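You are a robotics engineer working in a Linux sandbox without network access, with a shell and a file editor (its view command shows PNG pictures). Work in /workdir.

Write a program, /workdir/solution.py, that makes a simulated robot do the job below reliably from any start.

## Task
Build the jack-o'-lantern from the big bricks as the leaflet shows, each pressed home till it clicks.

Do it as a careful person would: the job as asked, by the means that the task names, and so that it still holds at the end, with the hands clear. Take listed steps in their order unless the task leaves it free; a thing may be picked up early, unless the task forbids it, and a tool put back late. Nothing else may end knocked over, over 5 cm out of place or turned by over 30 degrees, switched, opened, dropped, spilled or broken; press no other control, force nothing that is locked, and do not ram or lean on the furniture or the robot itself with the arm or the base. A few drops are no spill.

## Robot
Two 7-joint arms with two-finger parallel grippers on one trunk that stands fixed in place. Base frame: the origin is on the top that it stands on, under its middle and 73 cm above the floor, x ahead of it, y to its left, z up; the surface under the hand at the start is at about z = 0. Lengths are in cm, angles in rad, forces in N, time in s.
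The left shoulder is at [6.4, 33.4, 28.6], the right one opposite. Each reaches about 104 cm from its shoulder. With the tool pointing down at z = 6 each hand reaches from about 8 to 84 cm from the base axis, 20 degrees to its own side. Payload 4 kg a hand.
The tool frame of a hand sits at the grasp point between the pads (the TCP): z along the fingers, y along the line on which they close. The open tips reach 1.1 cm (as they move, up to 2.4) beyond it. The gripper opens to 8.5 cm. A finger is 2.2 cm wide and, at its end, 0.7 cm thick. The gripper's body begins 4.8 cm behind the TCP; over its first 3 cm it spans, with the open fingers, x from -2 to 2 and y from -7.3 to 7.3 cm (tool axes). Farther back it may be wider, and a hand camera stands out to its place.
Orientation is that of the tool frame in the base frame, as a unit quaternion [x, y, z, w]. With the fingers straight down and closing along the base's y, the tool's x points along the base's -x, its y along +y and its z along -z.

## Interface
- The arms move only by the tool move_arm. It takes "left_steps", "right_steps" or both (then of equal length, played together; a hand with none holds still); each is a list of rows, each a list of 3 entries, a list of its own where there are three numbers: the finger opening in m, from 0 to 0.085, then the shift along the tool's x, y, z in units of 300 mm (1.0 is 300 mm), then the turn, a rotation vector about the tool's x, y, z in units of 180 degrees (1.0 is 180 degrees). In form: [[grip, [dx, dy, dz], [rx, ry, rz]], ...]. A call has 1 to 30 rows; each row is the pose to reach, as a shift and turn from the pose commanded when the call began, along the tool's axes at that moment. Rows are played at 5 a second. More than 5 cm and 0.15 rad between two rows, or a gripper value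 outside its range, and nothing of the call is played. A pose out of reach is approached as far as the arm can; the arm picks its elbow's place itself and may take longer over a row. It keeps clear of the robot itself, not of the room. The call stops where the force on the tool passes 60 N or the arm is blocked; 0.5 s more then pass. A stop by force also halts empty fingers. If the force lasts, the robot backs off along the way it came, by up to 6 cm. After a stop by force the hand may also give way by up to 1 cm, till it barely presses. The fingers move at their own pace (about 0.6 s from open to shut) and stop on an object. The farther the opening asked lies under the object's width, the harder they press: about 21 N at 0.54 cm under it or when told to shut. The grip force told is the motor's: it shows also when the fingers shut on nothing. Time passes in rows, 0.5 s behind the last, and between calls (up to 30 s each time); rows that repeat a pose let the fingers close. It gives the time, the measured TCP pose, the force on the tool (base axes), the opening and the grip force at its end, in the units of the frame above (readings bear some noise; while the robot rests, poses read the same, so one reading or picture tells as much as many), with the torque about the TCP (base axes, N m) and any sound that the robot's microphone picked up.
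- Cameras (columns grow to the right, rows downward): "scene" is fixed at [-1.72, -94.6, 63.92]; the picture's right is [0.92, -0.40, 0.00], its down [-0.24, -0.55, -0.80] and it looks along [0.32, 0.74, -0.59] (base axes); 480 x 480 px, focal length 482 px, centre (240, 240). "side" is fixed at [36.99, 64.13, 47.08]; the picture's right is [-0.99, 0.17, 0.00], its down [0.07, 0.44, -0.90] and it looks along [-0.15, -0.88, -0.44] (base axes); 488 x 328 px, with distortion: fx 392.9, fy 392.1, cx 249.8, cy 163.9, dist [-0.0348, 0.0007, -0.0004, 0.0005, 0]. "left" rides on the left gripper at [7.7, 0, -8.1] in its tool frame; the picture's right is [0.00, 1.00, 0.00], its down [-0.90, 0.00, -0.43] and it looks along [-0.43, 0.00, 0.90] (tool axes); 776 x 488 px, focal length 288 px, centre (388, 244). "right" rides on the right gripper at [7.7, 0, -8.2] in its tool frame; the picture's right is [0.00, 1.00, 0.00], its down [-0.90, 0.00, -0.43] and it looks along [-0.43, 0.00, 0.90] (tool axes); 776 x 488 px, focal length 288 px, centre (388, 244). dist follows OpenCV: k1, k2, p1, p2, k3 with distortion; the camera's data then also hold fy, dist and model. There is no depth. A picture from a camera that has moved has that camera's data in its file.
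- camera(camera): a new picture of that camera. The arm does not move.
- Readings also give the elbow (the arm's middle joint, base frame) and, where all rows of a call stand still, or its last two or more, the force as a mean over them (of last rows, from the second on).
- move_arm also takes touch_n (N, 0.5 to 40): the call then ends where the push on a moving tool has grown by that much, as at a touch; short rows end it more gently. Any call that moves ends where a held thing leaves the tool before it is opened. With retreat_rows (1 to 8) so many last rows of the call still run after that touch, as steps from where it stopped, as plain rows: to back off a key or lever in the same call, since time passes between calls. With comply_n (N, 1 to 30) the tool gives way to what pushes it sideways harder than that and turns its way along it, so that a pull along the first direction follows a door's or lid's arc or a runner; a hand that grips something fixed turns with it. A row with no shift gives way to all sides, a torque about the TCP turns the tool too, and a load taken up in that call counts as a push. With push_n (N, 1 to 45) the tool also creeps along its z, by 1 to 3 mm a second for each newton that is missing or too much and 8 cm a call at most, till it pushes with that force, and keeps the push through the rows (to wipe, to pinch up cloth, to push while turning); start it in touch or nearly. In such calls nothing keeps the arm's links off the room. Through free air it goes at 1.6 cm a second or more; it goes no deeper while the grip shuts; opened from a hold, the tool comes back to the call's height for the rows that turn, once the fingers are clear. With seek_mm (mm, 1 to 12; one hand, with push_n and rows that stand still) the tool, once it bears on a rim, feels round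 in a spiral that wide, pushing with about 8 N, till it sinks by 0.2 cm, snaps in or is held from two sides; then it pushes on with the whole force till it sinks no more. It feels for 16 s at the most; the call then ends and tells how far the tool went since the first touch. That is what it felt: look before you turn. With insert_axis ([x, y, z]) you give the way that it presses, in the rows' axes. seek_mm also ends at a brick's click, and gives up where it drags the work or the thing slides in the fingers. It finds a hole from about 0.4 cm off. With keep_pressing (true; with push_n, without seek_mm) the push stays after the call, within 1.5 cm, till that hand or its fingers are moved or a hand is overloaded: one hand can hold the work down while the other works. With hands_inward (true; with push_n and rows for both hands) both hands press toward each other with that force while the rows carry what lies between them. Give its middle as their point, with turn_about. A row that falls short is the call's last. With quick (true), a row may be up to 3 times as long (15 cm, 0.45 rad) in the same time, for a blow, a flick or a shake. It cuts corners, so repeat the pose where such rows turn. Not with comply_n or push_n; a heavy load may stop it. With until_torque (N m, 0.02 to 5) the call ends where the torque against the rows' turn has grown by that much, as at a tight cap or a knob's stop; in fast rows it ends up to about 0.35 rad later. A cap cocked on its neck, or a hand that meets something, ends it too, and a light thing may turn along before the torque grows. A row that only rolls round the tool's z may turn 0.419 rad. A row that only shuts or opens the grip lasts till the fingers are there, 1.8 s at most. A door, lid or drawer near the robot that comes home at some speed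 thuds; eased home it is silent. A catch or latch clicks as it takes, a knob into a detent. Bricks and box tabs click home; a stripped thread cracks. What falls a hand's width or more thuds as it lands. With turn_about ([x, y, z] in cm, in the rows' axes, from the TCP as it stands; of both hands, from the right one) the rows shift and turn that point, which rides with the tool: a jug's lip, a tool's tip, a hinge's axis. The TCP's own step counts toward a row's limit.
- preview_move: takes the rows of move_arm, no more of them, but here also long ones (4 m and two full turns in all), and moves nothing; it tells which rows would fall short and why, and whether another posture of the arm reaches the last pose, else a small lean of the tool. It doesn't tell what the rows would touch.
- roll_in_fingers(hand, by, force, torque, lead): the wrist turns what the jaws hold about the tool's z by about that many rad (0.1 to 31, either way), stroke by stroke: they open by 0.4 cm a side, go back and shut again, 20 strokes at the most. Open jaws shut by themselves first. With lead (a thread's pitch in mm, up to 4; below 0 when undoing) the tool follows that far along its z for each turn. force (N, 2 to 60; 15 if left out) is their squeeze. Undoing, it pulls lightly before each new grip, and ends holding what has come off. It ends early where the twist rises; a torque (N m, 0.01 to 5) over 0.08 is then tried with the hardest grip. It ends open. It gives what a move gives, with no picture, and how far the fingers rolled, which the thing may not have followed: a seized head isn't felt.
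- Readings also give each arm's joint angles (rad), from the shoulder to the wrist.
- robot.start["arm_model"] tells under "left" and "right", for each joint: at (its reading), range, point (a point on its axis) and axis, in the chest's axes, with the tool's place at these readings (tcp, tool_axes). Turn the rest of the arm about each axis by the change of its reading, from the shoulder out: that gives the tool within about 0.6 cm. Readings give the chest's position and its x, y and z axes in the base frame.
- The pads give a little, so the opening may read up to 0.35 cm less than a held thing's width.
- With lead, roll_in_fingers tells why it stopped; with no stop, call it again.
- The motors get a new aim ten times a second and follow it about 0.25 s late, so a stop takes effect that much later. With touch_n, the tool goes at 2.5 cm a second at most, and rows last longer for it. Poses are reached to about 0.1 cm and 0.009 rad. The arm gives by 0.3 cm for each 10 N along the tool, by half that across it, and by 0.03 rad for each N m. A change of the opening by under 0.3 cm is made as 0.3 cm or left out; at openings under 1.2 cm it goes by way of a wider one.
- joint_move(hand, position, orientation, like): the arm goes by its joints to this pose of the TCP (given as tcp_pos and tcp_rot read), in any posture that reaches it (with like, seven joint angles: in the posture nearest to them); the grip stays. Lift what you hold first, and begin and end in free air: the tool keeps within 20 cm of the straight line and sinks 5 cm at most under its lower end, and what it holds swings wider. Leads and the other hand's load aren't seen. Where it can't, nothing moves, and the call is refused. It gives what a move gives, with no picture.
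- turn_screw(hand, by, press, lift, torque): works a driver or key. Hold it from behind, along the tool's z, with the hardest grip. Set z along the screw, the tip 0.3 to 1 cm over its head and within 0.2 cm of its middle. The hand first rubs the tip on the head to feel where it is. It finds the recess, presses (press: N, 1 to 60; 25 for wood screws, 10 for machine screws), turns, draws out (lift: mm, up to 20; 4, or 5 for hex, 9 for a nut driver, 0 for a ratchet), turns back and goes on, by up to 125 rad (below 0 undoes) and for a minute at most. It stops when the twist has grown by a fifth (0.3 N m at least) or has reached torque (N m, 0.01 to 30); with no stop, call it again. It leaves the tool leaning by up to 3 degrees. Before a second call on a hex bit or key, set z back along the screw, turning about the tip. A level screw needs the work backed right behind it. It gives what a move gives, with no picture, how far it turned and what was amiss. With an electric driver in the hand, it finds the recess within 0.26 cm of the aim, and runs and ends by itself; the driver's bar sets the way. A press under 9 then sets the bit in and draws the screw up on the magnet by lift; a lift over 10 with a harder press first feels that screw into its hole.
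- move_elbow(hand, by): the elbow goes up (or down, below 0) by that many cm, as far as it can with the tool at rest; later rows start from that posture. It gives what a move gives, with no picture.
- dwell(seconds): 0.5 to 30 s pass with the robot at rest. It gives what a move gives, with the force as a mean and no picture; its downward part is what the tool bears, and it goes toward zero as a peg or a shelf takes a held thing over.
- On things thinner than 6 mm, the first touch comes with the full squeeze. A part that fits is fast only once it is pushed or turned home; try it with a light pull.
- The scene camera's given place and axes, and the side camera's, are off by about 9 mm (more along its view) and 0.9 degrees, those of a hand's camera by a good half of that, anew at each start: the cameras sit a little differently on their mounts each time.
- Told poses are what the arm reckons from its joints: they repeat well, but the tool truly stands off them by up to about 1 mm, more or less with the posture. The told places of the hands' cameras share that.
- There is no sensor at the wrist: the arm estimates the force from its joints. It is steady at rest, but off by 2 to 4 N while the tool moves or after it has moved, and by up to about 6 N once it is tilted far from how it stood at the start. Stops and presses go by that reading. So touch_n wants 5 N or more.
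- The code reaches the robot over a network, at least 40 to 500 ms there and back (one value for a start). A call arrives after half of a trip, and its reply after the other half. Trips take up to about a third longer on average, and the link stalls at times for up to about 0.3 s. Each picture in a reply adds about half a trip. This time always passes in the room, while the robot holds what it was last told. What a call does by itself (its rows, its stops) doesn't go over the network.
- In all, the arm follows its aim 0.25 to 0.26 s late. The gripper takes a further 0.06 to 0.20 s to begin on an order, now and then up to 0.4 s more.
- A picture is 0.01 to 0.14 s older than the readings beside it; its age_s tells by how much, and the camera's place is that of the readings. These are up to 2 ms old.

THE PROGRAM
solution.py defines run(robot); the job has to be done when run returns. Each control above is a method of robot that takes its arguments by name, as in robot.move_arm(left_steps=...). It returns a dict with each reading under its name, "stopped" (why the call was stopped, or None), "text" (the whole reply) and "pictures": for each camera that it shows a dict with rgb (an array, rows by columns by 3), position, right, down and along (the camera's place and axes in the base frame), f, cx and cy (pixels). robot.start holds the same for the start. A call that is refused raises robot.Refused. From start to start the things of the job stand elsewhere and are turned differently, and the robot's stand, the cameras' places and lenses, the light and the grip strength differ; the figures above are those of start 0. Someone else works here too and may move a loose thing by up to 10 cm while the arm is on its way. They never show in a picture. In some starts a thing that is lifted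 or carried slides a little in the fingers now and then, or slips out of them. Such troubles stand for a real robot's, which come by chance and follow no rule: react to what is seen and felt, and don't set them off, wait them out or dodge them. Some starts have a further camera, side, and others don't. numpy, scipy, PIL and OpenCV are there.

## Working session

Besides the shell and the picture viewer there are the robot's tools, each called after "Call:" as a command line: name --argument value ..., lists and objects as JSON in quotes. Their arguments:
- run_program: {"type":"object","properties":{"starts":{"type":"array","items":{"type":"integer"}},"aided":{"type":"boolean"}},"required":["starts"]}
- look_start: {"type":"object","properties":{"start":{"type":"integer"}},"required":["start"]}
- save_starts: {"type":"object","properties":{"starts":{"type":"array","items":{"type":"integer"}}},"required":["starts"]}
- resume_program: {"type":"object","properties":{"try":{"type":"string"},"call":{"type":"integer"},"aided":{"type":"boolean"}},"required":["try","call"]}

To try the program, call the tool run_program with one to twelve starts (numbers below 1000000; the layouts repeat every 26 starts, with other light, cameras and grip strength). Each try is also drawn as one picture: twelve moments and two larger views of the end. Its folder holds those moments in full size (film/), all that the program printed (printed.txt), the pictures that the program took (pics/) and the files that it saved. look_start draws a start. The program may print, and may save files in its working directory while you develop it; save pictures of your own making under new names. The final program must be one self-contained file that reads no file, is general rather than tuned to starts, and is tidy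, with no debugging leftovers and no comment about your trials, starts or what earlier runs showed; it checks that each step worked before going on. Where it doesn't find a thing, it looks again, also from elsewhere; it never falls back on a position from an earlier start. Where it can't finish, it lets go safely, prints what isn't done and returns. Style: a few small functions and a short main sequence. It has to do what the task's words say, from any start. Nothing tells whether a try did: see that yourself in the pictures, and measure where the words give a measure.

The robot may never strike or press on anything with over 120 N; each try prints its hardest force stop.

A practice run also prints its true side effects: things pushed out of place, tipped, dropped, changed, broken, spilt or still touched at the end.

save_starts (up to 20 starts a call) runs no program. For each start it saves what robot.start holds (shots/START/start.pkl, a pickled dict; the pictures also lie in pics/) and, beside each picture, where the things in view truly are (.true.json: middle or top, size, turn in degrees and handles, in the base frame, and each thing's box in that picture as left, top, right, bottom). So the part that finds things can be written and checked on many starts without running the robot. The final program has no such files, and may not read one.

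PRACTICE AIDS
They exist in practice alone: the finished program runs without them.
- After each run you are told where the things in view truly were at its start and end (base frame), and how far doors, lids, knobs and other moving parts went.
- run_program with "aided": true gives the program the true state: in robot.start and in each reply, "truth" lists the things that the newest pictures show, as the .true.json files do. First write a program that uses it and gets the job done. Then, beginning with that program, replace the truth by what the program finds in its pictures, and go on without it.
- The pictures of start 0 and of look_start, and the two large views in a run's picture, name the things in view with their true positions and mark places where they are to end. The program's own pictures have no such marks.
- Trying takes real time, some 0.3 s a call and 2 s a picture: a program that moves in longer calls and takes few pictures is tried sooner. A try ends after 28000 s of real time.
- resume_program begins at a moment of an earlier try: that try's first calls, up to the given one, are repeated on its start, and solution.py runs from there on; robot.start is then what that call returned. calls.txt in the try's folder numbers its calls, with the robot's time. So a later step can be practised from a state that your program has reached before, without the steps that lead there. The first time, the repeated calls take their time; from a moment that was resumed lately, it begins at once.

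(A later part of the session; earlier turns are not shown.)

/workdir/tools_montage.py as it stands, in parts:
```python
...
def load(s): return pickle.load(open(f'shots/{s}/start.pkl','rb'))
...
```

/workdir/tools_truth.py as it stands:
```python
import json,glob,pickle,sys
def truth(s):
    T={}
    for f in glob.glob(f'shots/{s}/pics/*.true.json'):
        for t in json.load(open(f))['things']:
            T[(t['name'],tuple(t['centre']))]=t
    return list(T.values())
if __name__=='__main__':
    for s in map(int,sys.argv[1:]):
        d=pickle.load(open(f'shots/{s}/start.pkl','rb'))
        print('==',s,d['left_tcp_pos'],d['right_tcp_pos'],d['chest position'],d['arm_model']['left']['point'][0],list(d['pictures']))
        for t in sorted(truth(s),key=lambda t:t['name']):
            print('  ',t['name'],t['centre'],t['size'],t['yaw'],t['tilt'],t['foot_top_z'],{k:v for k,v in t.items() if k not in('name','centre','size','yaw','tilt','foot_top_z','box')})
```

```bash
cd /workdir; python3 -c "
from tools_truth import *
import collections
for s in range(32):
    d=pickle.load(open(f'shots/{s}/start.pkl','rb'))
    T=truth(s)
    b=[t for t in T if 'base' in t['name']]
    xs=[t['centre'][0] for t in T]; ys=[t['centre'][1] for t in T]
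    print(s,len(T),[(t['centre'],t['yaw'],t['tilt']) for t in b],'x',min(xs),max(xs),'y',min(ys),max(ys),'z',sorted(set(t['foot_top_z'][0] for t in T)),'tilt',max(t['tilt'] for t in T),d['left_tcp_pos'],d['right_tcp_pos'])
print(collections.Counter(t['name'] for s in range(32) for t in truth(s)))
"
```

```text
0 16 [([31.0, -23.6, 1.4], -89.0, 0)] x 18.2 47.6 y -54.7 13.2 z [0.9] tilt 0 [37.57, 1.48, 27.62] [46.92, -50.45, 32.69]
1 16 [([31.0, -23.6, 1.4], -89.0, 0)] x 19.3 47.4 y -63.6 5.9 z [0.9] tilt 0 [37.43, -4.08, 25.59] [41.05, -47.41, 28.06]
2 16 [([24.8, 3.7, 1.4], -152.0, 0)] x 18.2 46.7 y -32.1 50.4 z [0.9] tilt 0 [48.51, 52.67, 33.44] [37.57, -2.6, 30.77]
3 16 [([18.5, -39.3, 1.4], -89.0, 0)] x 11.8 42.6 y -65.4 15.6 z [0.0, 0.9] tilt 23 [54.25, -3.0, 32.72] [43.43, -58.4, 26.72]
4 16 [([22.7, 10.8, 1.4], -4.0, 0)] x 16.8 48.8 y -23.6 62.1 z [0.0, 0.9] tilt 23 [44.18, 49.09, 31.06] [37.56, 2.14, 25.12]
5 16 [([29.0, -26.3, 1.4], -177.0, 0)] x 16.2 45.6 y -65.9 14.8 z [0.0, 0.9] tilt 21 [37.22, -5.4, 33.98] [43.94, -61.08, 29.23]
6 16 [([24.5, 4.8, 1.4], -159.0, 0)] x 16.6 46.9 y -27.8 51.6 z [0.0, 0.9] tilt 20 [51.77, 55.22, 25.61] [37.5, 3.67, 28.16]
7 16 [([24.9, -2.7, 1.4], 92.0, 0)] x 18.2 49.2 y -41.3 40.9 z [0.9] tilt 0 [53.88, 44.16, 25.85] [45.67, -4.87, 25.32]
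8 16 [([27.2, -14.3, 1.4], 2.0, 0)] x 16.6 48.2 y -42.6 41.5 z [0.0, 0.9] tilt 90 [45.11, 30.27, 31.43] [44.22, -12.6, 25.33]
9 16 [([30.3, -9.9, 1.4], 176.0, 0)] x 16.5 48.6 y -45.2 42.1 z [0.0, 0.9] tilt 13 [36.25, 9.81, 34.7] [45.23, -30.14, 33.22]
10 16 [([26.6, -5.6, 1.4], 79.0, 0)] x 16.9 46.1 y -46.1 39.3 z [0.9] tilt 0 [42.47, 17.58, 34.1] [43.76, -14.13, 25.67]
11 16 [([19.0, 3.0, 1.4], 7.0, 0)] x 18.1 49.2 y -32.9 47.6 z [0.9] tilt 0 [34.63, 51.85, 35.57] [37.53, 2.38, 29.04]
12 16 [([23.7, 4.4, 1.4], 50.0, 0)] x 16.5 45.7 y -32.0 50.1 z [0.0, 0.9] tilt 15 [44.73, 36.13, 25.21] [37.56, -2.26, 32.33]
13 16 [([24.2, -1.5, 1.4], 102.0, 0)] x 10.7 41.9 y -39.9 43.4 z [0.0, 0.9] tilt 90 [49.15, 35.59, 29.12] [45.59, -6.1, 28.44]
14 16 [([11.8, 16.0, 1.3], -88.0, 8)] x 11.7 42.2 y -13.4 67.3 z [0.0, 0.9] tilt 15 [44.19, 54.28, 28.93] [45.31, 8.05, 32.18]
15 16 [([21.5, -0.1, 1.4], -176.0, 0)] x 16.6 49.1 y -28.4 51.4 z [0.0, 0.9] tilt 21 [46.36, 45.99, 32.09] [45.39, -7.33, 29.2]
16 16 [([22.7, -22.0, 1.4], 68.0, 0)] x 15.3 49.3 y -65.1 10.8 z [0.0, 0.9] tilt 90 [37.28, -4.91, 33.97] [41.79, -44.57, 33.29]
17 16 [([26.0, -8.6, 1.4], -89.0, 0)] x 13.4 41.4 y -48.0 29.0 z [0.9] tilt 0 [42.41, 17.74, 25.13] [49.76, -21.97, 24.89]
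18 16 [([30.0, -22.8, 1.4], -89.0, 0)] x 16.4 46.4 y -63.3 17.2 z [0.0, 0.9] tilt 14 [54.34, -0.82, 35.02] [48.97, -57.14, 24.73]
19 16 [([21.5, 4.5, 1.4], -79.0, 0)] x 16.7 45.9 y -29.7 46.0 z [0.0, 0.9] tilt 20 [39.08, 37.76, 30.03] [45.55, -6.07, 25.09]
20 16 [([15.7, -16.7, 1.2], -104.0, 6)] x 15.7 46.3 y -41.7 40.6 z [0.0, 0.9] tilt 6 [40.89, 21.09, 29.8] [43.55, -14.52, 28.04]
21 16 [([31.0, -3.6, 1.4], -89.0, 0)] x 16.7 48.9 y -31.1 41.6 z [0.0, 0.9] tilt 11 [50.54, 47.56, 24.57] [37.38, -4.24, 29.3]
22 16 [([29.4, -4.4, 1.4], -89.0, 0)] x 14.9 47.1 y -42.1 41.5 z [0.0, 0.9] tilt 90 [49.75, 34.27, 26.77] [45.5, -6.94, 24.42]
23 16 [([25.1, -1.4, 1.4], 90.0, 0)] x 13.9 40.9 y -39.1 41.4 z [0.9] tilt 0 [50.65, 46.57, 29.99] [44.99, -9.41, 30.25]
24 16 [([26.0, -25.7, 1.4], 163.0, 0)] x 11.8 42.1 y -69.9 16.1 z [0.0, 0.9] tilt 16 [53.98, -6.48, 28.24] [38.36, -59.27, 30.08]
25 16 [([17.7, -24.0, 1.4], -94.0, 9)] x 17.7 47.0 y -60.5 18.8 z [0.0, 0.9] tilt 9 [54.11, -4.53, 28.25] [50.08, -56.16, 24.98]
26 16 [([31.0, -23.6, 1.4], -89.0, 0)] x 18.2 47.6 y -54.7 13.2 z [0.9] tilt 0 [53.91, -7.04, 32.94] [37.46, -39.38, 31.51]
27 16 [([31.0, -23.6, 1.4], -89.0, 0)] x 19.3 47.4 y -63.6 5.9 z [0.9] tilt 0 [37.39, -4.33, 26.48] [44.52, -51.54, 34.01]
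28 16 [([24.8, 3.7, 1.4], -152.0, 0)] x 18.2 46.7 y -32.1 50.4 z [0.9] tilt 0 [41.79, 40.18, 26.45] [37.6, -1.25, 27.18]
29 16 [([18.5, -39.3, 1.4], -89.0, 0)] x 11.8 42.6 y -65.4 15.6 z [0.0, 0.9] tilt 23 [53.91, -6.78, 29.29] [43.52, -45.09, 28.89]
30 16 [([22.7, 10.8, 1.4], -4.0, 0)] x 16.8 48.8 y -23.6 62.1 z [0.0, 0.9] tilt 23 [44.97, 53.69, 33.42] [37.63, 1.27, 28.73]
31 16 [([29.0, -26.2, 1.4], -177.0, 0)] x 16.2 45.6 y -65.9 14.8 z [0.0, 0.9] tilt 21 [37.33, -4.77, 28.16] [44.28, -49.16, 34.7]
Counter({'orange two-by-three brick': 128, 'orange two-by-two brick': 96, 'orange one-by-two brick': 64, 'black two-by-two brick': 64, 'green base plate': 32, 'black two-by-four brick': 32, 'yellow two-by-two brick': 32, 'orange two-by-two sloped brick': 32, 'orange two-by-four brick': 32})
```

```bash
cd /workdir; cat > solution.py <<'E'
import numpy as np
from scipy.spatial.transform import Rotation as Rot
from PIL import Image
DOWN=np.diag([-1.,1,-1])
class Arm:
    def __init__(s,robot,side):
        s.r=robot; s.side=side; s.take(robot.start); s.grip=0.085
    def take(s,o):
        s.o=o; s.p=np.array(o[s.side+'_tcp_pos'],float); s.R=Rot.from_quat(o[s.side+'_tcp_rot']).as_matrix()
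    def go(s,p,R,**kw):
        d=s.R.T@(np.array(p)-s.p); w=Rot.from_matrix(s.R.T@R).as_rotvec()
        n=int(max(1,np.ceil(np.linalg.norm(d)/4.5),np.ceil(np.linalg.norm(w)/0.14)))
        rows=[[s.grip,list(d*k/n/30),list(w*k/n/np.pi)] for k in range(1,n+1)]
        o=s.r.move_arm(**{s.side+'_steps':rows},**kw); s.take(o); return o
def run(robot):
    a=Arm(robot,'left')
    b=Arm(robot,'right')
    b.go([35,-60,35],DOWN)
    # camera aimed at the leaflet
    R=Rot.from_euler('y',-42,degrees=True).as_matrix()@DOWN
    o=a.go([38,-22,24],R)
    print(o['text'], list(o['pictures']))
    o=robot.camera(camera='left'); print(o['text'], list(o.keys()))
    for z in (24,16,9):
        for y in (-8,-18,-28,-38):
            x=47+ (z-9)*0.3
            a.go([x,y,z],R)
            o=robot.camera(camera='left'); print(x,y,z,a.o['stopped'],a.p)
E
```

```text
(no output)
```

Call:
run_program --starts '[0]'

```text
start 0: the program ran to its end; ended at 32 s after 27 calls; force stops 0; side effects: none; picture: runs/003_start0/film.png
truly, at the start (base frame, cm): green base plate middle [31.0, -23.6, 1.4], turned -89.0 degrees; orange two-by-three brick middle [41.5, -49.2, 2.1], turned -165.0 degrees; orange two-by-three brick middle [20.0, -48.6, 2.1], turned 137.0 degrees; orange two-by-two brick middle [19.7, -54.7, 2.1], turned 11.0 degrees; black two-by-four brick middle [45.1, -3.3, 2.1], turned -41.0 degrees; orange two-by-two brick middle [44.9, -37.0, 2.1], turned -45.0 degrees; orange two-by-three brick middle [21.1, -16.5, 2.1], turned 133.0 degrees; yellow two-by-two brick middle [46.7, -30.7, 2.1], turned -16.0 degrees; orange two-by-three brick middle [27.0, -50.7, 2.1], turned 167.0 degrees; orange one-by-two brick middle [30.3, 5.8, 2.1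], turned 6.0 degrees; black two-by-two brick middle [32.9, -6.4, 2.1], turned 58.0 degrees; orange two-by-two brick middle [47.6, -51.3, 2.1], turned 120.0 degrees; black two-by-two brick middle [23.6, -1.3, 2.1], turned 69.0 degrees; orange one-by-two brick middle [18.2, -1.6, 2.1], turned 46.0 degrees; orange two-by-two sloped brick middle [20.7, -8.8, 2.1], turned 180.0 degrees; orange two-by-four brick middle [46.3, 13.2, 2.1], turned 81.0 degrees
truly, at the end (base frame, cm): green base plate middle [31.0, -23.6, 1.4], turned -89.0 degrees; orange two-by-three brick middle [41.5, -49.2, 2.1], turned -165.0 degrees; orange two-by-three brick middle [20.0, -48.6, 2.1], turned 137.0 degrees; orange two-by-two brick middle [19.7, -54.7, 2.1], turned 11.0 degrees; black two-by-four brick middle [45.1, -3.3, 2.1], turned -41.0 degrees; orange two-by-two brick middle [44.9, -37.0, 2.1], turned -45.0 degrees; orange two-by-three brick middle [21.1, -16.5, 2.1], turned 133.0 degrees; yellow two-by-two brick middle [46.7, -30.7, 2.1], turned -16.0 degrees; orange two-by-three brick middle [27.0, -50.7, 2.1], turned 167.0 degrees; orange one-by-two brick middle [30.3, 5.8, 2.1], turned 6.0 degrees; black two-by-two brick middle [32.9, -6.4, 2.1], turned 58.0 degrees; orange two-by-two brick middle [47.6, -51.3, 2.1], turned 120.0 degrees; black two-by-two brick middle [23.6, -1.3, 2.1], turned 69.0 degrees; orange one-by-two brick middle [18.2, -1.6, 2.1], turned 46.0 degrees; orange two-by-two sloped brick middle [20.7, -8.8, 2.1], turned 180.0 degrees; orange two-by-four brick middle [46.3, 13.2, 2.1], turned 81.0 degrees
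clock: 4.2
left_tcp_pos: [38.0, -21.98, 24.03]
left_tcp_rot: [0.0, 0.934, 0.003, 0.358]
left_ft_force: [2.3, -1.1, -1.0]
left_moment: [0.0, 0.12, -0.01]
left_gripper_width: 8.52
left_gripper_force: 0.1
left_joint angles: [1.442, 0.721, 0.14, 1.286, 0.719, 1.082, 1.468]
left_elbow: [10.09, 5.5, 60.2]
right_tcp_pos: [35.04, -59.94, 34.99]
right_tcp_rot: [0.0, 1.0, -0.001, 0.0]
right_ft_force: [0.6, 1.3, 0.1]
right_moment: [-0.07, 0.07, -0.02]
right_gripper_width: 8.52
right_gripper_force: 0.0
right_joint angles: [-0.106, 0.241, 0.838, 1.515, -0.178, 1.466, -2.192]
right_elbow: [16.29, -34.91, 69.29]
left joints allow a turn about the tool's z of: [1.745, -3.491]
chest position: [0.0, -0.01, 28.58]
chest axes: [[1.0, 0.0, 0.0], [0.0, 1.0, 0.0], [0.0, 0.0, 1.0]] []
taken ['stopped', 'text', 'taken', 'pictures']
51.5 -8 24 None [51.47 -7.99 23.88]
51.5 -18 24 None [ 51.53 -18.07  24.01]
51.5 -28 24 None [ 51.5  -27.96  23.98]
51.5 -38 24 None [ 51.47 -33.92  24.01]
49.1 -8 16 None [49.12 -7.95 16.06]
49.1 -18 16 None [ 49.07 -18.08  15.93]
49.1 -28 16 None [ 49.07 -27.93  16.  ]
49.1 -38 16 None [ 49.07 -36.61  15.99]
47.0 -8 9 None [47.   -8.03  9.06]
47.0 -18 9 None [ 47.05 -18.02   8.94]
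47.0 -28 9 None [ 47.01 -28.07   9.01]
47.0 -38 9 None [ 46.97 -37.83   9.08]
```

```bash
cd /workdir; ls runs/003_start0 runs/003_start0/pics; cat runs/003_start0/calls.txt | head -8
```

```text
runs/003_start0:
calls.txt
film
film.png
pics
printed.txt
solution.py

runs/003_start0/pics:
000_left.json
000_left.png
000_right.json
000_right.png
000_scene.json
000_scene.png
000_side.json
000_side.png
003_left.json
003_left.png
006_left.json
006_left.png
008_left.json
008_left.png
010_left.json
010_left.png
013_left.json
013_left.png
015_left.json
015_left.png
018_left.json
018_left.png
020_left.json
020_left.png
022_left.json
022_left.png
025_left.json
025_left.png
027_left.json
027_left.png
029_left.json
029_left.png
032_left.json
032_left.png
1 2.2 s move_arm
2 4.2 s move_arm
3 4.4 s camera
4 6.3 s move_arm
5 6.6 s camera
6 8.1 s move_arm
7 8.3 s camera
8 9.8 s move_arm
```

View /workdir/runs/003_start0/film.png

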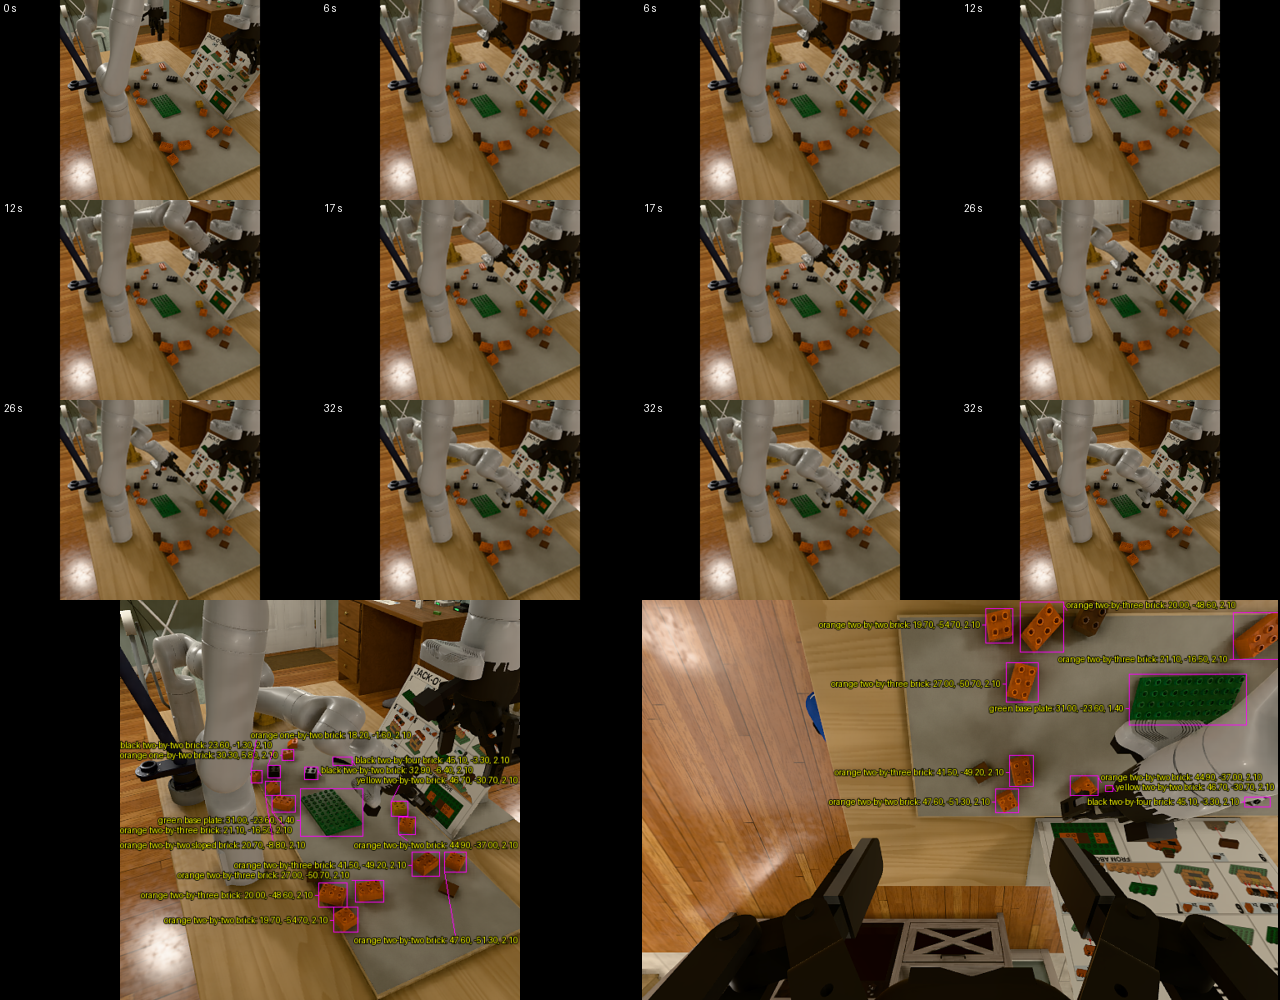

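```bash
cd /workdir; python3 -c "
from PIL import Image
import glob
fs=sorted(glob.glob('runs/003_start0/pics/0*_left.png'))[1:]
ims=[Image.open(f).rotate(180) for f in fs]
ims[0].resize((1552,976),Image.LANCZOS).save('tmp/a.png')
W=Image.new('RGB',(776*2,488*3))
for i,k in enumerate([1,2,3,4,6,7]): W.paste(ims[k],(776*(i%2),488*(i//2)))
W.save('tmp/b.png')
"
```

```text
(no output)
```

View /workdir/tmp/a.png

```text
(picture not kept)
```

View /workdir/tmp/b.png

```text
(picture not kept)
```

```bash
cd /workdir; python3 -c "
from PIL import Image
import glob
fs=sorted(glob.glob('runs/003_start0/pics/0*_left.png'))[1:]
ims=[Image.open(f).rotate(180) for f in fs]
im=ims[2].crop((200,125,750,490)); im.resize((550*3,365*3),Image.LANCZOS).save('tmp/a.png')
"
```

```text
(no output)
```

View /workdir/tmp/a.png

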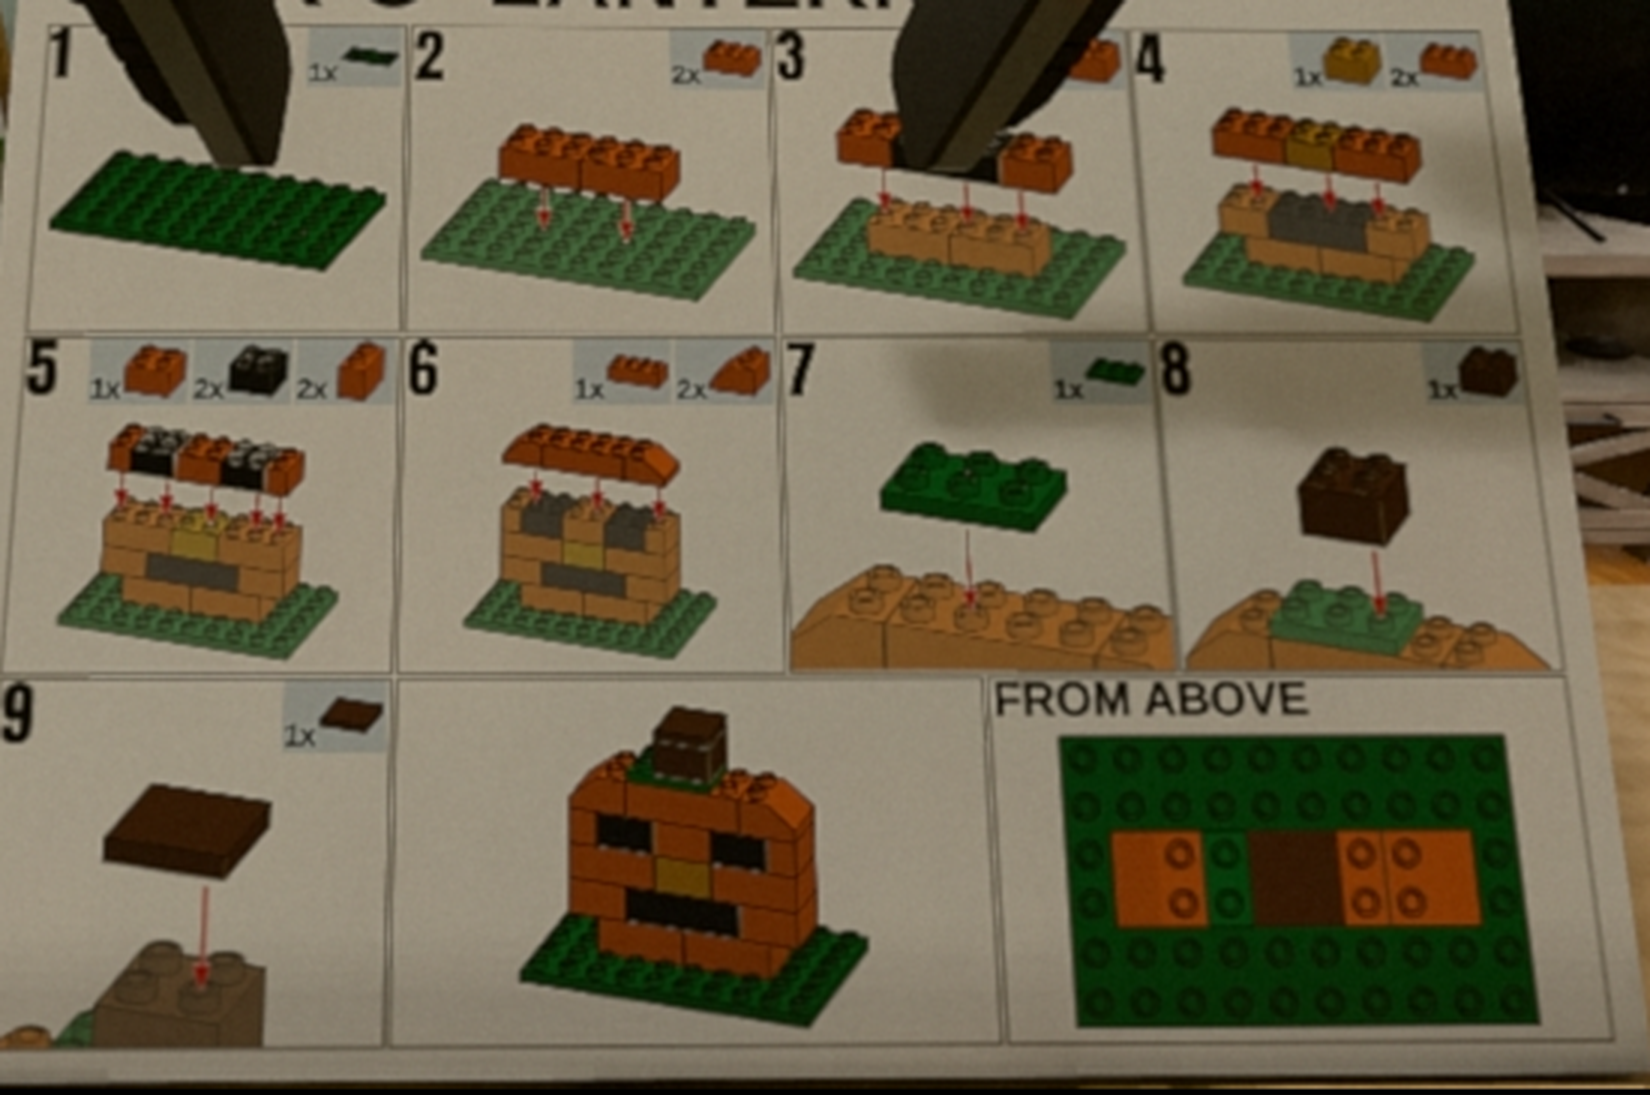

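```bash
cd /workdir
python3 -c "
from tools_truth import *
for s in range(26):
    for t in truth(s):
        if t['tilt']>0 or t['foot_top_z'][0]!=0.9: print(s,t['name'],t['centre'],t['size'],t['yaw'],t['tilt'],t['foot_top_z'])
"
cat > lib_dev.py <<'E'
import numpy as np, pickle
from scipy.spatial.transform import Rotation as Rot
DOWN=np.diag([-1.,1,-1])
def Rz(a): return Rot.from_euler('z',a,degrees=True).as_matrix()
def Ry(a): return Rot.from_euler('y',a,degrees=True).as_matrix()
def Rx(a): return Rot.from_euler('x',a,degrees=True).as_matrix()
class Arm:
    def __init__(s,robot,side):
        s.r=robot; s.side=side; s.take(robot.start); s.grip=min(0.085,s.w/100)
    def take(s,o):
        s.o=o; s.p=np.array(o[s.side+'_tcp_pos'],float); s.R=Rot.from_quat(o[s.side+'_tcp_rot']).as_matrix()
        s.w=o[s.side+'_gripper_width']; s.F=np.array(o[s.side+'_ft_force']); s.q=np.array(o[s.side+'_joint angles'])
    def rows(s,p,R,step=4.5):
        d=s.R.T@(np.array(p)-s.p); w=Rot.from_matrix(s.R.T@R).as_rotvec()
        n=int(max(1,np.ceil(np.linalg.norm(d)/step),np.ceil(np.linalg.norm(w)/0.14)))
        return [[s.grip,list(d*k/n/30),list(w*k/n/np.pi)] for k in range(1,n+1)]
    def play(s,rows,**kw):
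        o=s.r.move_arm(**{s.side+'_steps':rows},**kw); s.take(o); return o
    def go(s,p,R=None,step=4.5,**kw):
        return s.play(s.rows(p,s.R if R is None else R,step),**kw)
    def still(s,n=1,**kw): return s.play([[s.grip,[0,0,0],[0,0,0]]]*n,**kw)
    def jaws(s,w): s.grip=w/100; return s.still(2)
    def pic(s): return s.r.camera(camera=s.side)['pictures'][s.side]
    def say(s,tag=''):
        o=s.o
        extra=[l for l in o['text'].split('\n') if not l.startswith(('left_','right_','chest','clock'))]
        print(tag,'t',o['clock'],'p',s.p,'rv',np.round(np.degrees(Rot.from_matrix(s.R@DOWN.T).as_rotvec()),2),'F',s.F,'M',o[s.side+'_moment'],'w',s.w,o[s.side+'_gripper_force'],'stop',o['stopped'],extra)
E
cat > exp.py <<'E'
def run(robot):
    L=Arm(robot,'left'); R=Arm(robot,'right')
    for a in (L,R): a.go([a.p[0],a.p[1],36],DOWN)
    L.go([36,55,36],DOWN); R.go([36,-55,36],DOWN)
    for a,s in ((L,1),(R,-1)):
        for x,y in ((38,55),(24,55),(38,33),(38,11),(24,11)):
            if x==24 and y==11: a.go([x,s*y,24],DOWN)
            else: a.go([x,s*y,24],DOWN)
            a.say(f'{x} {s*y}'); print(a.q); a.pic()
            if x==24: a.go([38,s*y,24],DOWN)
        a.go([36,s*55,36],DOWN)
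E
cat lib_dev.py exp.py > solution.py
```

```text
3 black two-by-two brick [11.8, -4.9, 1.7] [3.2, 3.2, 2.3] -179.0 23 [0.0, 3.4]
3 black two-by-two brick [11.9, 3.8, 1.8] [3.2, 3.2, 2.3] -140.0 17 [0.0, 3.6]
4 black two-by-two brick [16.8, 22.5, 1.7] [3.2, 3.2, 2.3] -3.0 23 [0.0, 3.4]
5 orange two-by-three brick [16.3, -52.7, 1.8] [4.8, 3.2, 2.3] -152.0 13 [0.0, 3.6]
5 black two-by-two brick [16.3, 14.0, 1.7] [3.2, 3.2, 2.3] 90.0 21 [0.0, 3.3]
5 orange two-by-two sloped brick [16.2, -18.9, 1.7] [3.2, 3.2, 2.3] 138.0 16 [0.0, 3.5]
6 orange two-by-three brick [16.6, -17.1, 1.7] [4.8, 3.2, 2.3] 112.0 15 [0.0, 3.5]
6 orange one-by-two brick [16.7, 16.2, 1.7] [3.2, 1.6, 2.3] 159.0 20 [0.0, 3.4]
8 orange one-by-two brick [16.6, 26.5, 0.8] [3.2, 1.6, 2.3] -84.0 90 [0.0, 1.6]
9 orange two-by-three brick [16.5, -33.9, 1.8] [4.8, 3.2, 2.3] -53.0 13 [0.0, 3.5]
12 orange two-by-three brick [16.5, -26.8, 1.9] [4.8, 3.2, 2.3] 141.0 15 [0.0, 3.7]
13 orange one-by-two brick [12.0, 43.4, 1.7] [3.2, 1.6, 2.3] 10.0 23 [0.0, 3.5]
13 orange one-by-two brick [10.7, 12.6, 0.8] [3.2, 1.6, 2.3] -73.0 90 [0.0, 1.6]
14 green base plate [11.8, 16.0, 1.3] [16.0, 9.6, 1.1] -88.0 8 [0.0, 2.5]
14 orange two-by-three brick [11.7, -8.9, 1.8] [4.8, 3.2, 2.3] 171.0 15 [0.0, 3.6]
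15 orange two-by-two brick [17.2, -21.9, 1.9] [3.2, 3.2, 2.3] -43.0 20 [0.0, 3.7]
15 black two-by-two brick [16.6, 22.2, 1.7] [3.2, 3.2, 2.3] -139.0 16 [0.0, 3.5]
15 orange one-by-two brick [16.7, 35.0, 1.7] [3.2, 1.6, 2.3] 177.0 21 [0.0, 3.3]
16 orange one-by-two brick [15.3, 6.1, 0.8] [3.2, 1.6, 2.3] 81.0 90 [0.0, 1.6]
18 orange two-by-three brick [16.4, 11.2, 1.8] [4.8, 3.2, 2.3] -44.0 14 [0.0, 3.7]
19 orange two-by-three brick [16.7, 46.0, 1.8] [4.8, 3.2, 2.3] 25.0 13 [0.0, 3.6]
19 orange two-by-two brick [16.9, -29.0, 1.8] [3.2, 3.2, 2.3] 106.0 20 [0.0, 3.5]
20 green base plate [15.7, -16.7, 1.2] [16.0, 9.6, 1.1] -104.0 6 [0.0, 2.4]
21 orange two-by-four brick [16.7, 26.1, 1.8] [6.4, 3.2, 2.3] -21.0 11 [0.0, 3.7]
22 orange one-by-two brick [14.9, 38.6, 0.8] [3.2, 1.6, 2.3] -120.0 90 [0.0, 1.6]
24 orange two-by-two brick [11.8, -56.5, 1.8] [3.2, 3.2, 2.3] 131.0 16 [0.0, 3.5]
25 green base plate [17.7, -24.0, 1.4] [16.0, 9.6, 1.1] -94.0 9 [0.0, 2.8]
```

Call:
run_program --starts '[3,14]'

```text
start 3: the program ran to its end; ended at 53 s after 30 calls; force stops 0; side effects: none; picture: runs/004_start3/film.png
truly, at the start (base frame, cm): green base plate middle [18.5, -39.3, 1.4], turned -89.0 degrees; orange two-by-three brick middle [23.5, -21.0, 2.1], turned -162.0 degrees; orange two-by-three brick middle [35.1, -59.5, 2.1], turned -83.0 degrees; orange two-by-two brick middle [38.5, -65.4, 2.1], turned -105.0 degrees; black two-by-four brick middle [35.5, -12.5, 2.1], turned -134.0 degrees; orange two-by-two brick middle [41.5, -48.2, 2.1], turned -155.0 degrees; orange two-by-three brick middle [24.4, -12.4, 2.1], turned -92.0 degrees; yellow two-by-two brick middle [38.6, -25.6, 2.1], turned 143.0 degrees; orange two-by-three brick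 middle [41.4, -59.0, 2.1], turned -40.0 degrees; orange one-by-two brick middle [14.3, -14.3, 2.1], turned 115.0 degrees; black two-by-two brick middle [11.8, -4.9, 1.7], turned -179.0 degrees; orange two-by-two brick middle [27.2, -35.8, 2.1], turned 78.0 degrees; black two-by-two brick middle [11.9, 3.8, 1.8], turned -140.0 degrees; orange one-by-two brick middle [14.4, 12.2, 2.1], turned 51.0 degrees; orange two-by-two sloped brick middle [42.6, 7.8, 2.1], turned 141.0 degrees; orange two-by-four brick middle [33.7, 15.6, 2.1], turned 44.0 degrees
truly, at the end (base frame, cm): green base plate middle [18.5, -39.3, 1.4], turned -89.0 degrees; orange two-by-three brick middle [23.5, -21.0, 2.1], turned -162.0 degrees; orange two-by-three brick middle [35.1, -59.5, 2.1], turned -83.0 degrees; orange two-by-two brick middle [38.5, -65.4, 2.1], turned -105.0 degrees; black two-by-four brick middle [35.5, -12.5, 2.1], turned -134.0 degrees; orange two-by-two brick middle [41.5, -48.2, 2.1], turned -155.0 degrees; orange two-by-three brick middle [24.4, -12.4, 2.1], turned -92.0 degrees; yellow two-by-two brick middle [38.6, -25.6, 2.1], turned 143.0 degrees; orange two-by-three brick middle [41.4, -59.0, 2.1], turned -40.0 degrees; orange one-by-two brick middle [14.3, -14.3, 2.1], turned 115.0 degrees; black two-by-two brick middle [11.8, -4.9, 1.7], turned -179.0 degrees; orange two-by-two brick middle [27.2, -35.8, 2.1], turned 78.0 degrees; black two-by-two brick middle [11.9, 3.8, 1.8], turned -140.0 degrees; orange one-by-two brick middle [14.4, 12.2, 2.1], turned 51.0 degrees; orange two-by-two sloped brick middle [42.6, 7.8, 2.1], turned 141.0 degrees; orange two-by-four brick middle [33.7, 15.6, 2.1], turned 44.0 degrees
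38 55 t 10.2 p [38.02 54.96 23.98] rv [ 0.    0.   -0.11] F [1.1 0.4 0.6] M [0.06, 0.04, -0.01] w 8.52 0.0 stop None ["left joints allow a turn about the tool's z of: [0.524, -6.283]"]
[-1.464  0.873 -1.656  1.756  0.869  1.517  2.84 ]
24 55 t 13.3 p [24.01 55.   24.04] rv [0. 0. 0.] F [3.  1.2 0.5] M [0.04, 0.3, -0.01] w 8.52 0.1 stop None ["left joints allow a turn about the tool's z of: [0.524, -6.283]"]
[-1.897  0.932 -1.976  2.039  0.831  1.583  2.859]
38 33 t 18.4 p [38.06 32.98 23.87] rv [ 0.11  0.   -0.11] F [0.8 1.8 1.3] M [-0.31, 0.06, 0.03] w 8.52 0.1 stop None ["left joints allow a turn about the tool's z of: [1.396, -6.109]"]
[-1.045  0.684 -1.669  1.948  0.703  1.342  2.299]
38 11 t 21.7 p [38.34 11.07 24.04] rv [0.11 0.11 0.46] F [ 1.  -0.1 -0.3] M [-0.14, -0.06, -0.1] w 8.52 0.1 stop None ["left joints allow a turn about the tool's z of: [1.745, -5.585]"]
[-0.251  0.628 -1.353  1.745  0.637  1.304  1.887]
24 11 t 24.1 p [23.9  11.07 23.95] rv [-0.11  0.11  0.  ] F [ 2.6 -1.  -0.3] M [0.33, 0.25, 0.0] w 8.52 0.1 stop None ["left joints allow a turn about the tool's z of: [2.269, -5.236]"]
[-0.361  0.405 -1.597  2.042  0.443  1.148  1.712]
38 -55 t 32.6 p [ 38.04 -54.98  23.97] rv [ 0.23  0.34 -0.11] F [0.3 0.  0.7] M [0.03, 0.11, -0.05] w 8.52 0.0 stop None ["right joints allow a turn about the tool's z of: [0.698, -6.283]"]
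[-0.271  0.272  0.426  1.787 -0.124  1.115 -2.403]
24 -55 t 35.0 p [ 23.85 -55.    24.02] rv [ 0.23 -0.23  0.  ] F [ 0.9  0.3 -0.2] M [0.0, 0.23, 0.04] w 8.52 0.2 stop None ["right joints allow a turn about the tool's z of: [0.698, -5.236]"]
[-0.386  0.014  0.525  2.08  -0.014  1.049 -2.224]
38 -33 t 41.5 p [ 37.92 -32.98  24.03] rv [-0.23  0.11  0.  ] F [0.2 0.8 0.3] M [-0.19, 0.11, 0.07] w 8.52 0.1 stop None ["right joints allow a turn about the tool's z of: [0.0, -6.109]"]
[ 0.436  0.106  0.483  1.988 -0.054  1.061 -3.07 ]
38 -11 t 44.6 p [ 37.99 -10.89  24.05] rv [-0.11 -0.23  0.  ] F [ 0.1 -0.2 -0.3] M [0.12, 0.08, -0.05] w 8.52 0.0 stop None ["right joints allow a turn about the tool's z of: [0.524, -6.283]"]
[ 1.552  0.588  1.473  1.812 -0.606  1.314 -3.068]
24 -11 t 47.0 p [ 23.92 -11.1   24.06] rv [ 0.46 -0.34  0.  ] F [-1.  -0.3  0.3] M [0.05, 0.03, -0.03] w 8.52 0.1 stop None ["right joints allow a turn about the tool's z of: [0.0, -6.283]"]
[ 2.091  0.747  2.019  2.101 -0.672  1.449 -2.99 ]

start 14: the program ran to its end; ended at 46 s after 30 calls; force stops 0; side effects: none; picture: runs/004_start14/film.png
truly, at the start (base frame, cm): green base plate middle [11.8, 16.0, 1.3], turned -88.0 degrees; orange two-by-three brick middle [11.7, -8.9, 1.8], turned 171.0 degrees; orange two-by-three brick middle [40.5, -13.4, 2.1], turned 48.0 degrees; orange two-by-two brick middle [14.1, -1.1, 2.1], turned -54.0 degrees; black two-by-four brick middle [32.2, 8.9, 2.1], turned -173.0 degrees; orange two-by-two brick middle [39.2, 14.9, 2.1], turned 48.0 degrees; orange two-by-three brick middle [17.1, 50.7, 2.1], turned 106.0 degrees; yellow two-by-two brick middle [41.1, 23.5, 2.1], turned -139.0 degrees; orange two-by-three brick middle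 [33.3, -12.7, 2.1], turned -34.0 degrees; orange one-by-two brick middle [15.5, 41.1, 2.1], turned -23.0 degrees; black two-by-two brick middle [19.1, 36.3, 2.1], turned 35.0 degrees; orange two-by-two brick middle [20.3, -9.6, 2.1], turned -24.0 degrees; black two-by-two brick middle [28.8, 67.3, 2.1], turned 23.0 degrees; orange one-by-two brick middle [19.0, 64.7, 2.1], turned -68.0 degrees; orange two-by-two sloped brick middle [16.7, 30.1, 2.1], turned 27.0 degrees; orange two-by-four brick middle [42.2, 45.7, 2.1], turned -103.0 degrees
truly, at the end (base frame, cm): green base plate middle [11.8, 16.0, 1.3], turned -88.0 degrees; orange two-by-three brick middle [11.7, -8.9, 1.8], turned 171.0 degrees; orange two-by-three brick middle [40.5, -13.4, 2.1], turned 48.0 degrees; orange two-by-two brick middle [14.1, -1.1, 2.1], turned -54.0 degrees; black two-by-four brick middle [32.2, 8.9, 2.1], turned -173.0 degrees; orange two-by-two brick middle [39.2, 14.9, 2.1], turned 48.0 degrees; orange two-by-three brick middle [17.1, 50.7, 2.1], turned 106.0 degrees; yellow two-by-two brick middle [41.1, 23.5, 2.1], turned -139.0 degrees; orange two-by-three brick middle [33.3, -12.7, 2.1], turned -34.0 degrees; orange one-by-two brick middle [15.5, 41.1, 2.1], turned -23.0 degrees; black two-by-two brick middle [19.1, 36.3, 2.1], turned 35.0 degrees; orange two-by-two brick middle [20.3, -9.6, 2.1], turned -24.0 degrees; black two-by-two brick middle [28.8, 67.3, 2.1], turned 23.0 degrees; orange one-by-two brick middle [19.0, 64.7, 2.1], turned -68.0 degrees; orange two-by-two sloped brick middle [16.7, 30.1, 2.1], turned 27.0 degrees; orange two-by-four brick middle [42.2, 45.7, 2.1], turned -103.0 degrees
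38 55 t 10.1 p [37.94 55.04 23.99] rv [-0.23  0.34  0.34] F [-1.1 -1.   1.1] M [0.21, -0.05, 0.13] w 8.52 0.0 stop None ["left joints allow a turn about the tool's z of: [5.76, -1.745]"]
[-0.143  0.288  0.599  1.792 -0.176  1.124 -2.349]
24 55 t 12.0 p [24.06 55.02 24.04] rv [ 0.23 -0.11 -0.11] F [ 1.3 -0.6  1.5] M [0.3, 0.25, -0.02] w 8.52 0.1 stop None ["left joints allow a turn about the tool's z of: [5.236, -0.698]"]
[-0.22   0.01   0.682  2.084 -0.007  1.045 -2.232]
38 33 t 17.3 p [38.08 32.97 23.95] rv [ 0.   -0.11  0.  ] F [-0.6 -0.2  0.2] M [0.01, 0.13, 0.06] w 8.52 0.0 stop None ["left joints allow a turn about the tool's z of: [6.109, 0.0]"]
[ 0.466  0.112  0.52   1.988 -0.063  1.056 -3.058]
38 11 t 20.0 p [38.04 10.97 23.92] rv [ 0.23 -0.11  0.  ] F [-0.9  0.5  0. ] M [0.04, -0.1, 0.11] w 8.52 0.0 stop None ["left joints allow a turn about the tool's z of: [6.283, -0.524]"]
[ 1.546  0.593  1.473  1.812 -0.609  1.316 -3.061]
24 11 t 21.7 p [23.97 11.   24.1 ] rv [-0.11  0.11  0.11] F [ 0.  -1.1  2.7] M [0.3, 0.07, 0.19] w 8.52 0.1 stop None ["left joints allow a turn about the tool's z of: [6.283, 0.0]"]
[ 2.086  0.738  2.004  2.091 -0.665  1.449 -3.004]
38 -55 t 29.2 p [ 37.93 -55.16  23.98] rv [ 0.34  0.   -0.11] F [0.  1.8 0.2] M [-0.37, -0.04, 0.05] w 8.52 0.0 stop None ["right joints allow a turn about the tool's z of: [6.283, -0.524]"]
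[-1.47   0.881 -1.663  1.752  0.871  1.524  2.841]
24 -55 t 31.7 p [ 24.02 -55.03  23.98] rv [-0.11  0.23  0.34] F [ 0.3  1.7 -0.5] M [-0.11, 0.01, -0.02] w 8.52 0.1 stop None ["right joints allow a turn about the tool's z of: [6.283, -0.524]"]
[-1.888  0.935 -1.974  2.039  0.834  1.588  2.859]
38 -33 t 36.6 p [ 38.06 -32.97  24.02] rv [ 0.23  0.11 -0.23] F [-0.9  0.3 -0.8] M [-0.14, -0.09, -0.01] w 8.52 0.1 stop None ["right joints allow a turn about the tool's z of: [6.109, -1.396]"]
[-1.047  0.688 -1.674  1.943  0.7    1.347  2.299]
38 -11 t 38.5 p [ 37.9  -10.94  23.93] rv [-0.46  0.34  0.11] F [1.5 0.  0.1] M [-0.08, 0.27, -0.01] w 8.52 0.0 stop None ["right joints allow a turn about the tool's z of: [5.585, -1.745]"]
[-0.243  0.63  -1.354  1.749  0.635  1.307  1.885]
24 -11 t 41.0 p [ 23.98 -11.01  23.99] rv [ 0.11 -0.23  0.23] F [ 0.8  0.5 -1.4] M [-0.04, 0.17, -0.06] w 8.52 0.1 stop None ["right joints allow a turn about the tool's z of: [5.236, -2.269]"]
[-0.356  0.403 -1.595  2.042  0.449  1.148  1.71 ]
```

```bash
cd /workdir; cat > mont.py <<'E'
import sys,glob
from PIL import Image,ImageDraw
out=sys.argv[1]; cols=int(sys.argv[2]); sc=float(sys.argv[3]); fs=sys.argv[4:]
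ims=[Image.open(f).convert('RGB') for f in fs]
w=int(max(i.width for i in ims)*sc); h=int(max(i.height for i in ims)*sc)
W=Image.new('RGB',(w*cols,h*((len(ims)+cols-1)//cols)))
for k,(im,f) in enumerate(zip(ims,fs)):
    im=im.resize((int(im.width*sc),int(im.height*sc)),Image.LANCZOS); ImageDraw.Draw(im).text((3,3),'/'.join(f.split('/')[-3:]).replace('/pics',''),fill=(255,255,0)); W.paste(im,(w*(k%cols),h*(k//cols)))
W.save(out)
E
ls runs/004_start3/pics | grep png | tr '\n' ' '; python3 mont.py tmp/a.png 2 1 runs/004_start3/pics/0{11,13,19,23,25,27}_*.png runs/004_start14/pics/0{11,13}_*.png 2>&1 | tail -1
```

```text
000_left.png 000_right.png 000_scene.png 000_side.png 007_left.png 010_left.png 014_left.png 016_left.png 019_left.png 024_right.png 026_right.png 030_right.png 033_right.png 035_right.png FileNotFoundError: [Errno 2] No such file or directory: 'runs/004_start3/pics/011_*.png'
```

```bash
cd /workdir; python3 mont.py tmp/a.png 2 1 runs/004_start3/pics/0{16,19,26,30,35}_*.png $(ls runs/004_start14/pics/0*_left.png | sed -n '3p;6p') $(ls runs/004_start14/pics/0*_right.png | tail -1)
```

```text
(no output)
```

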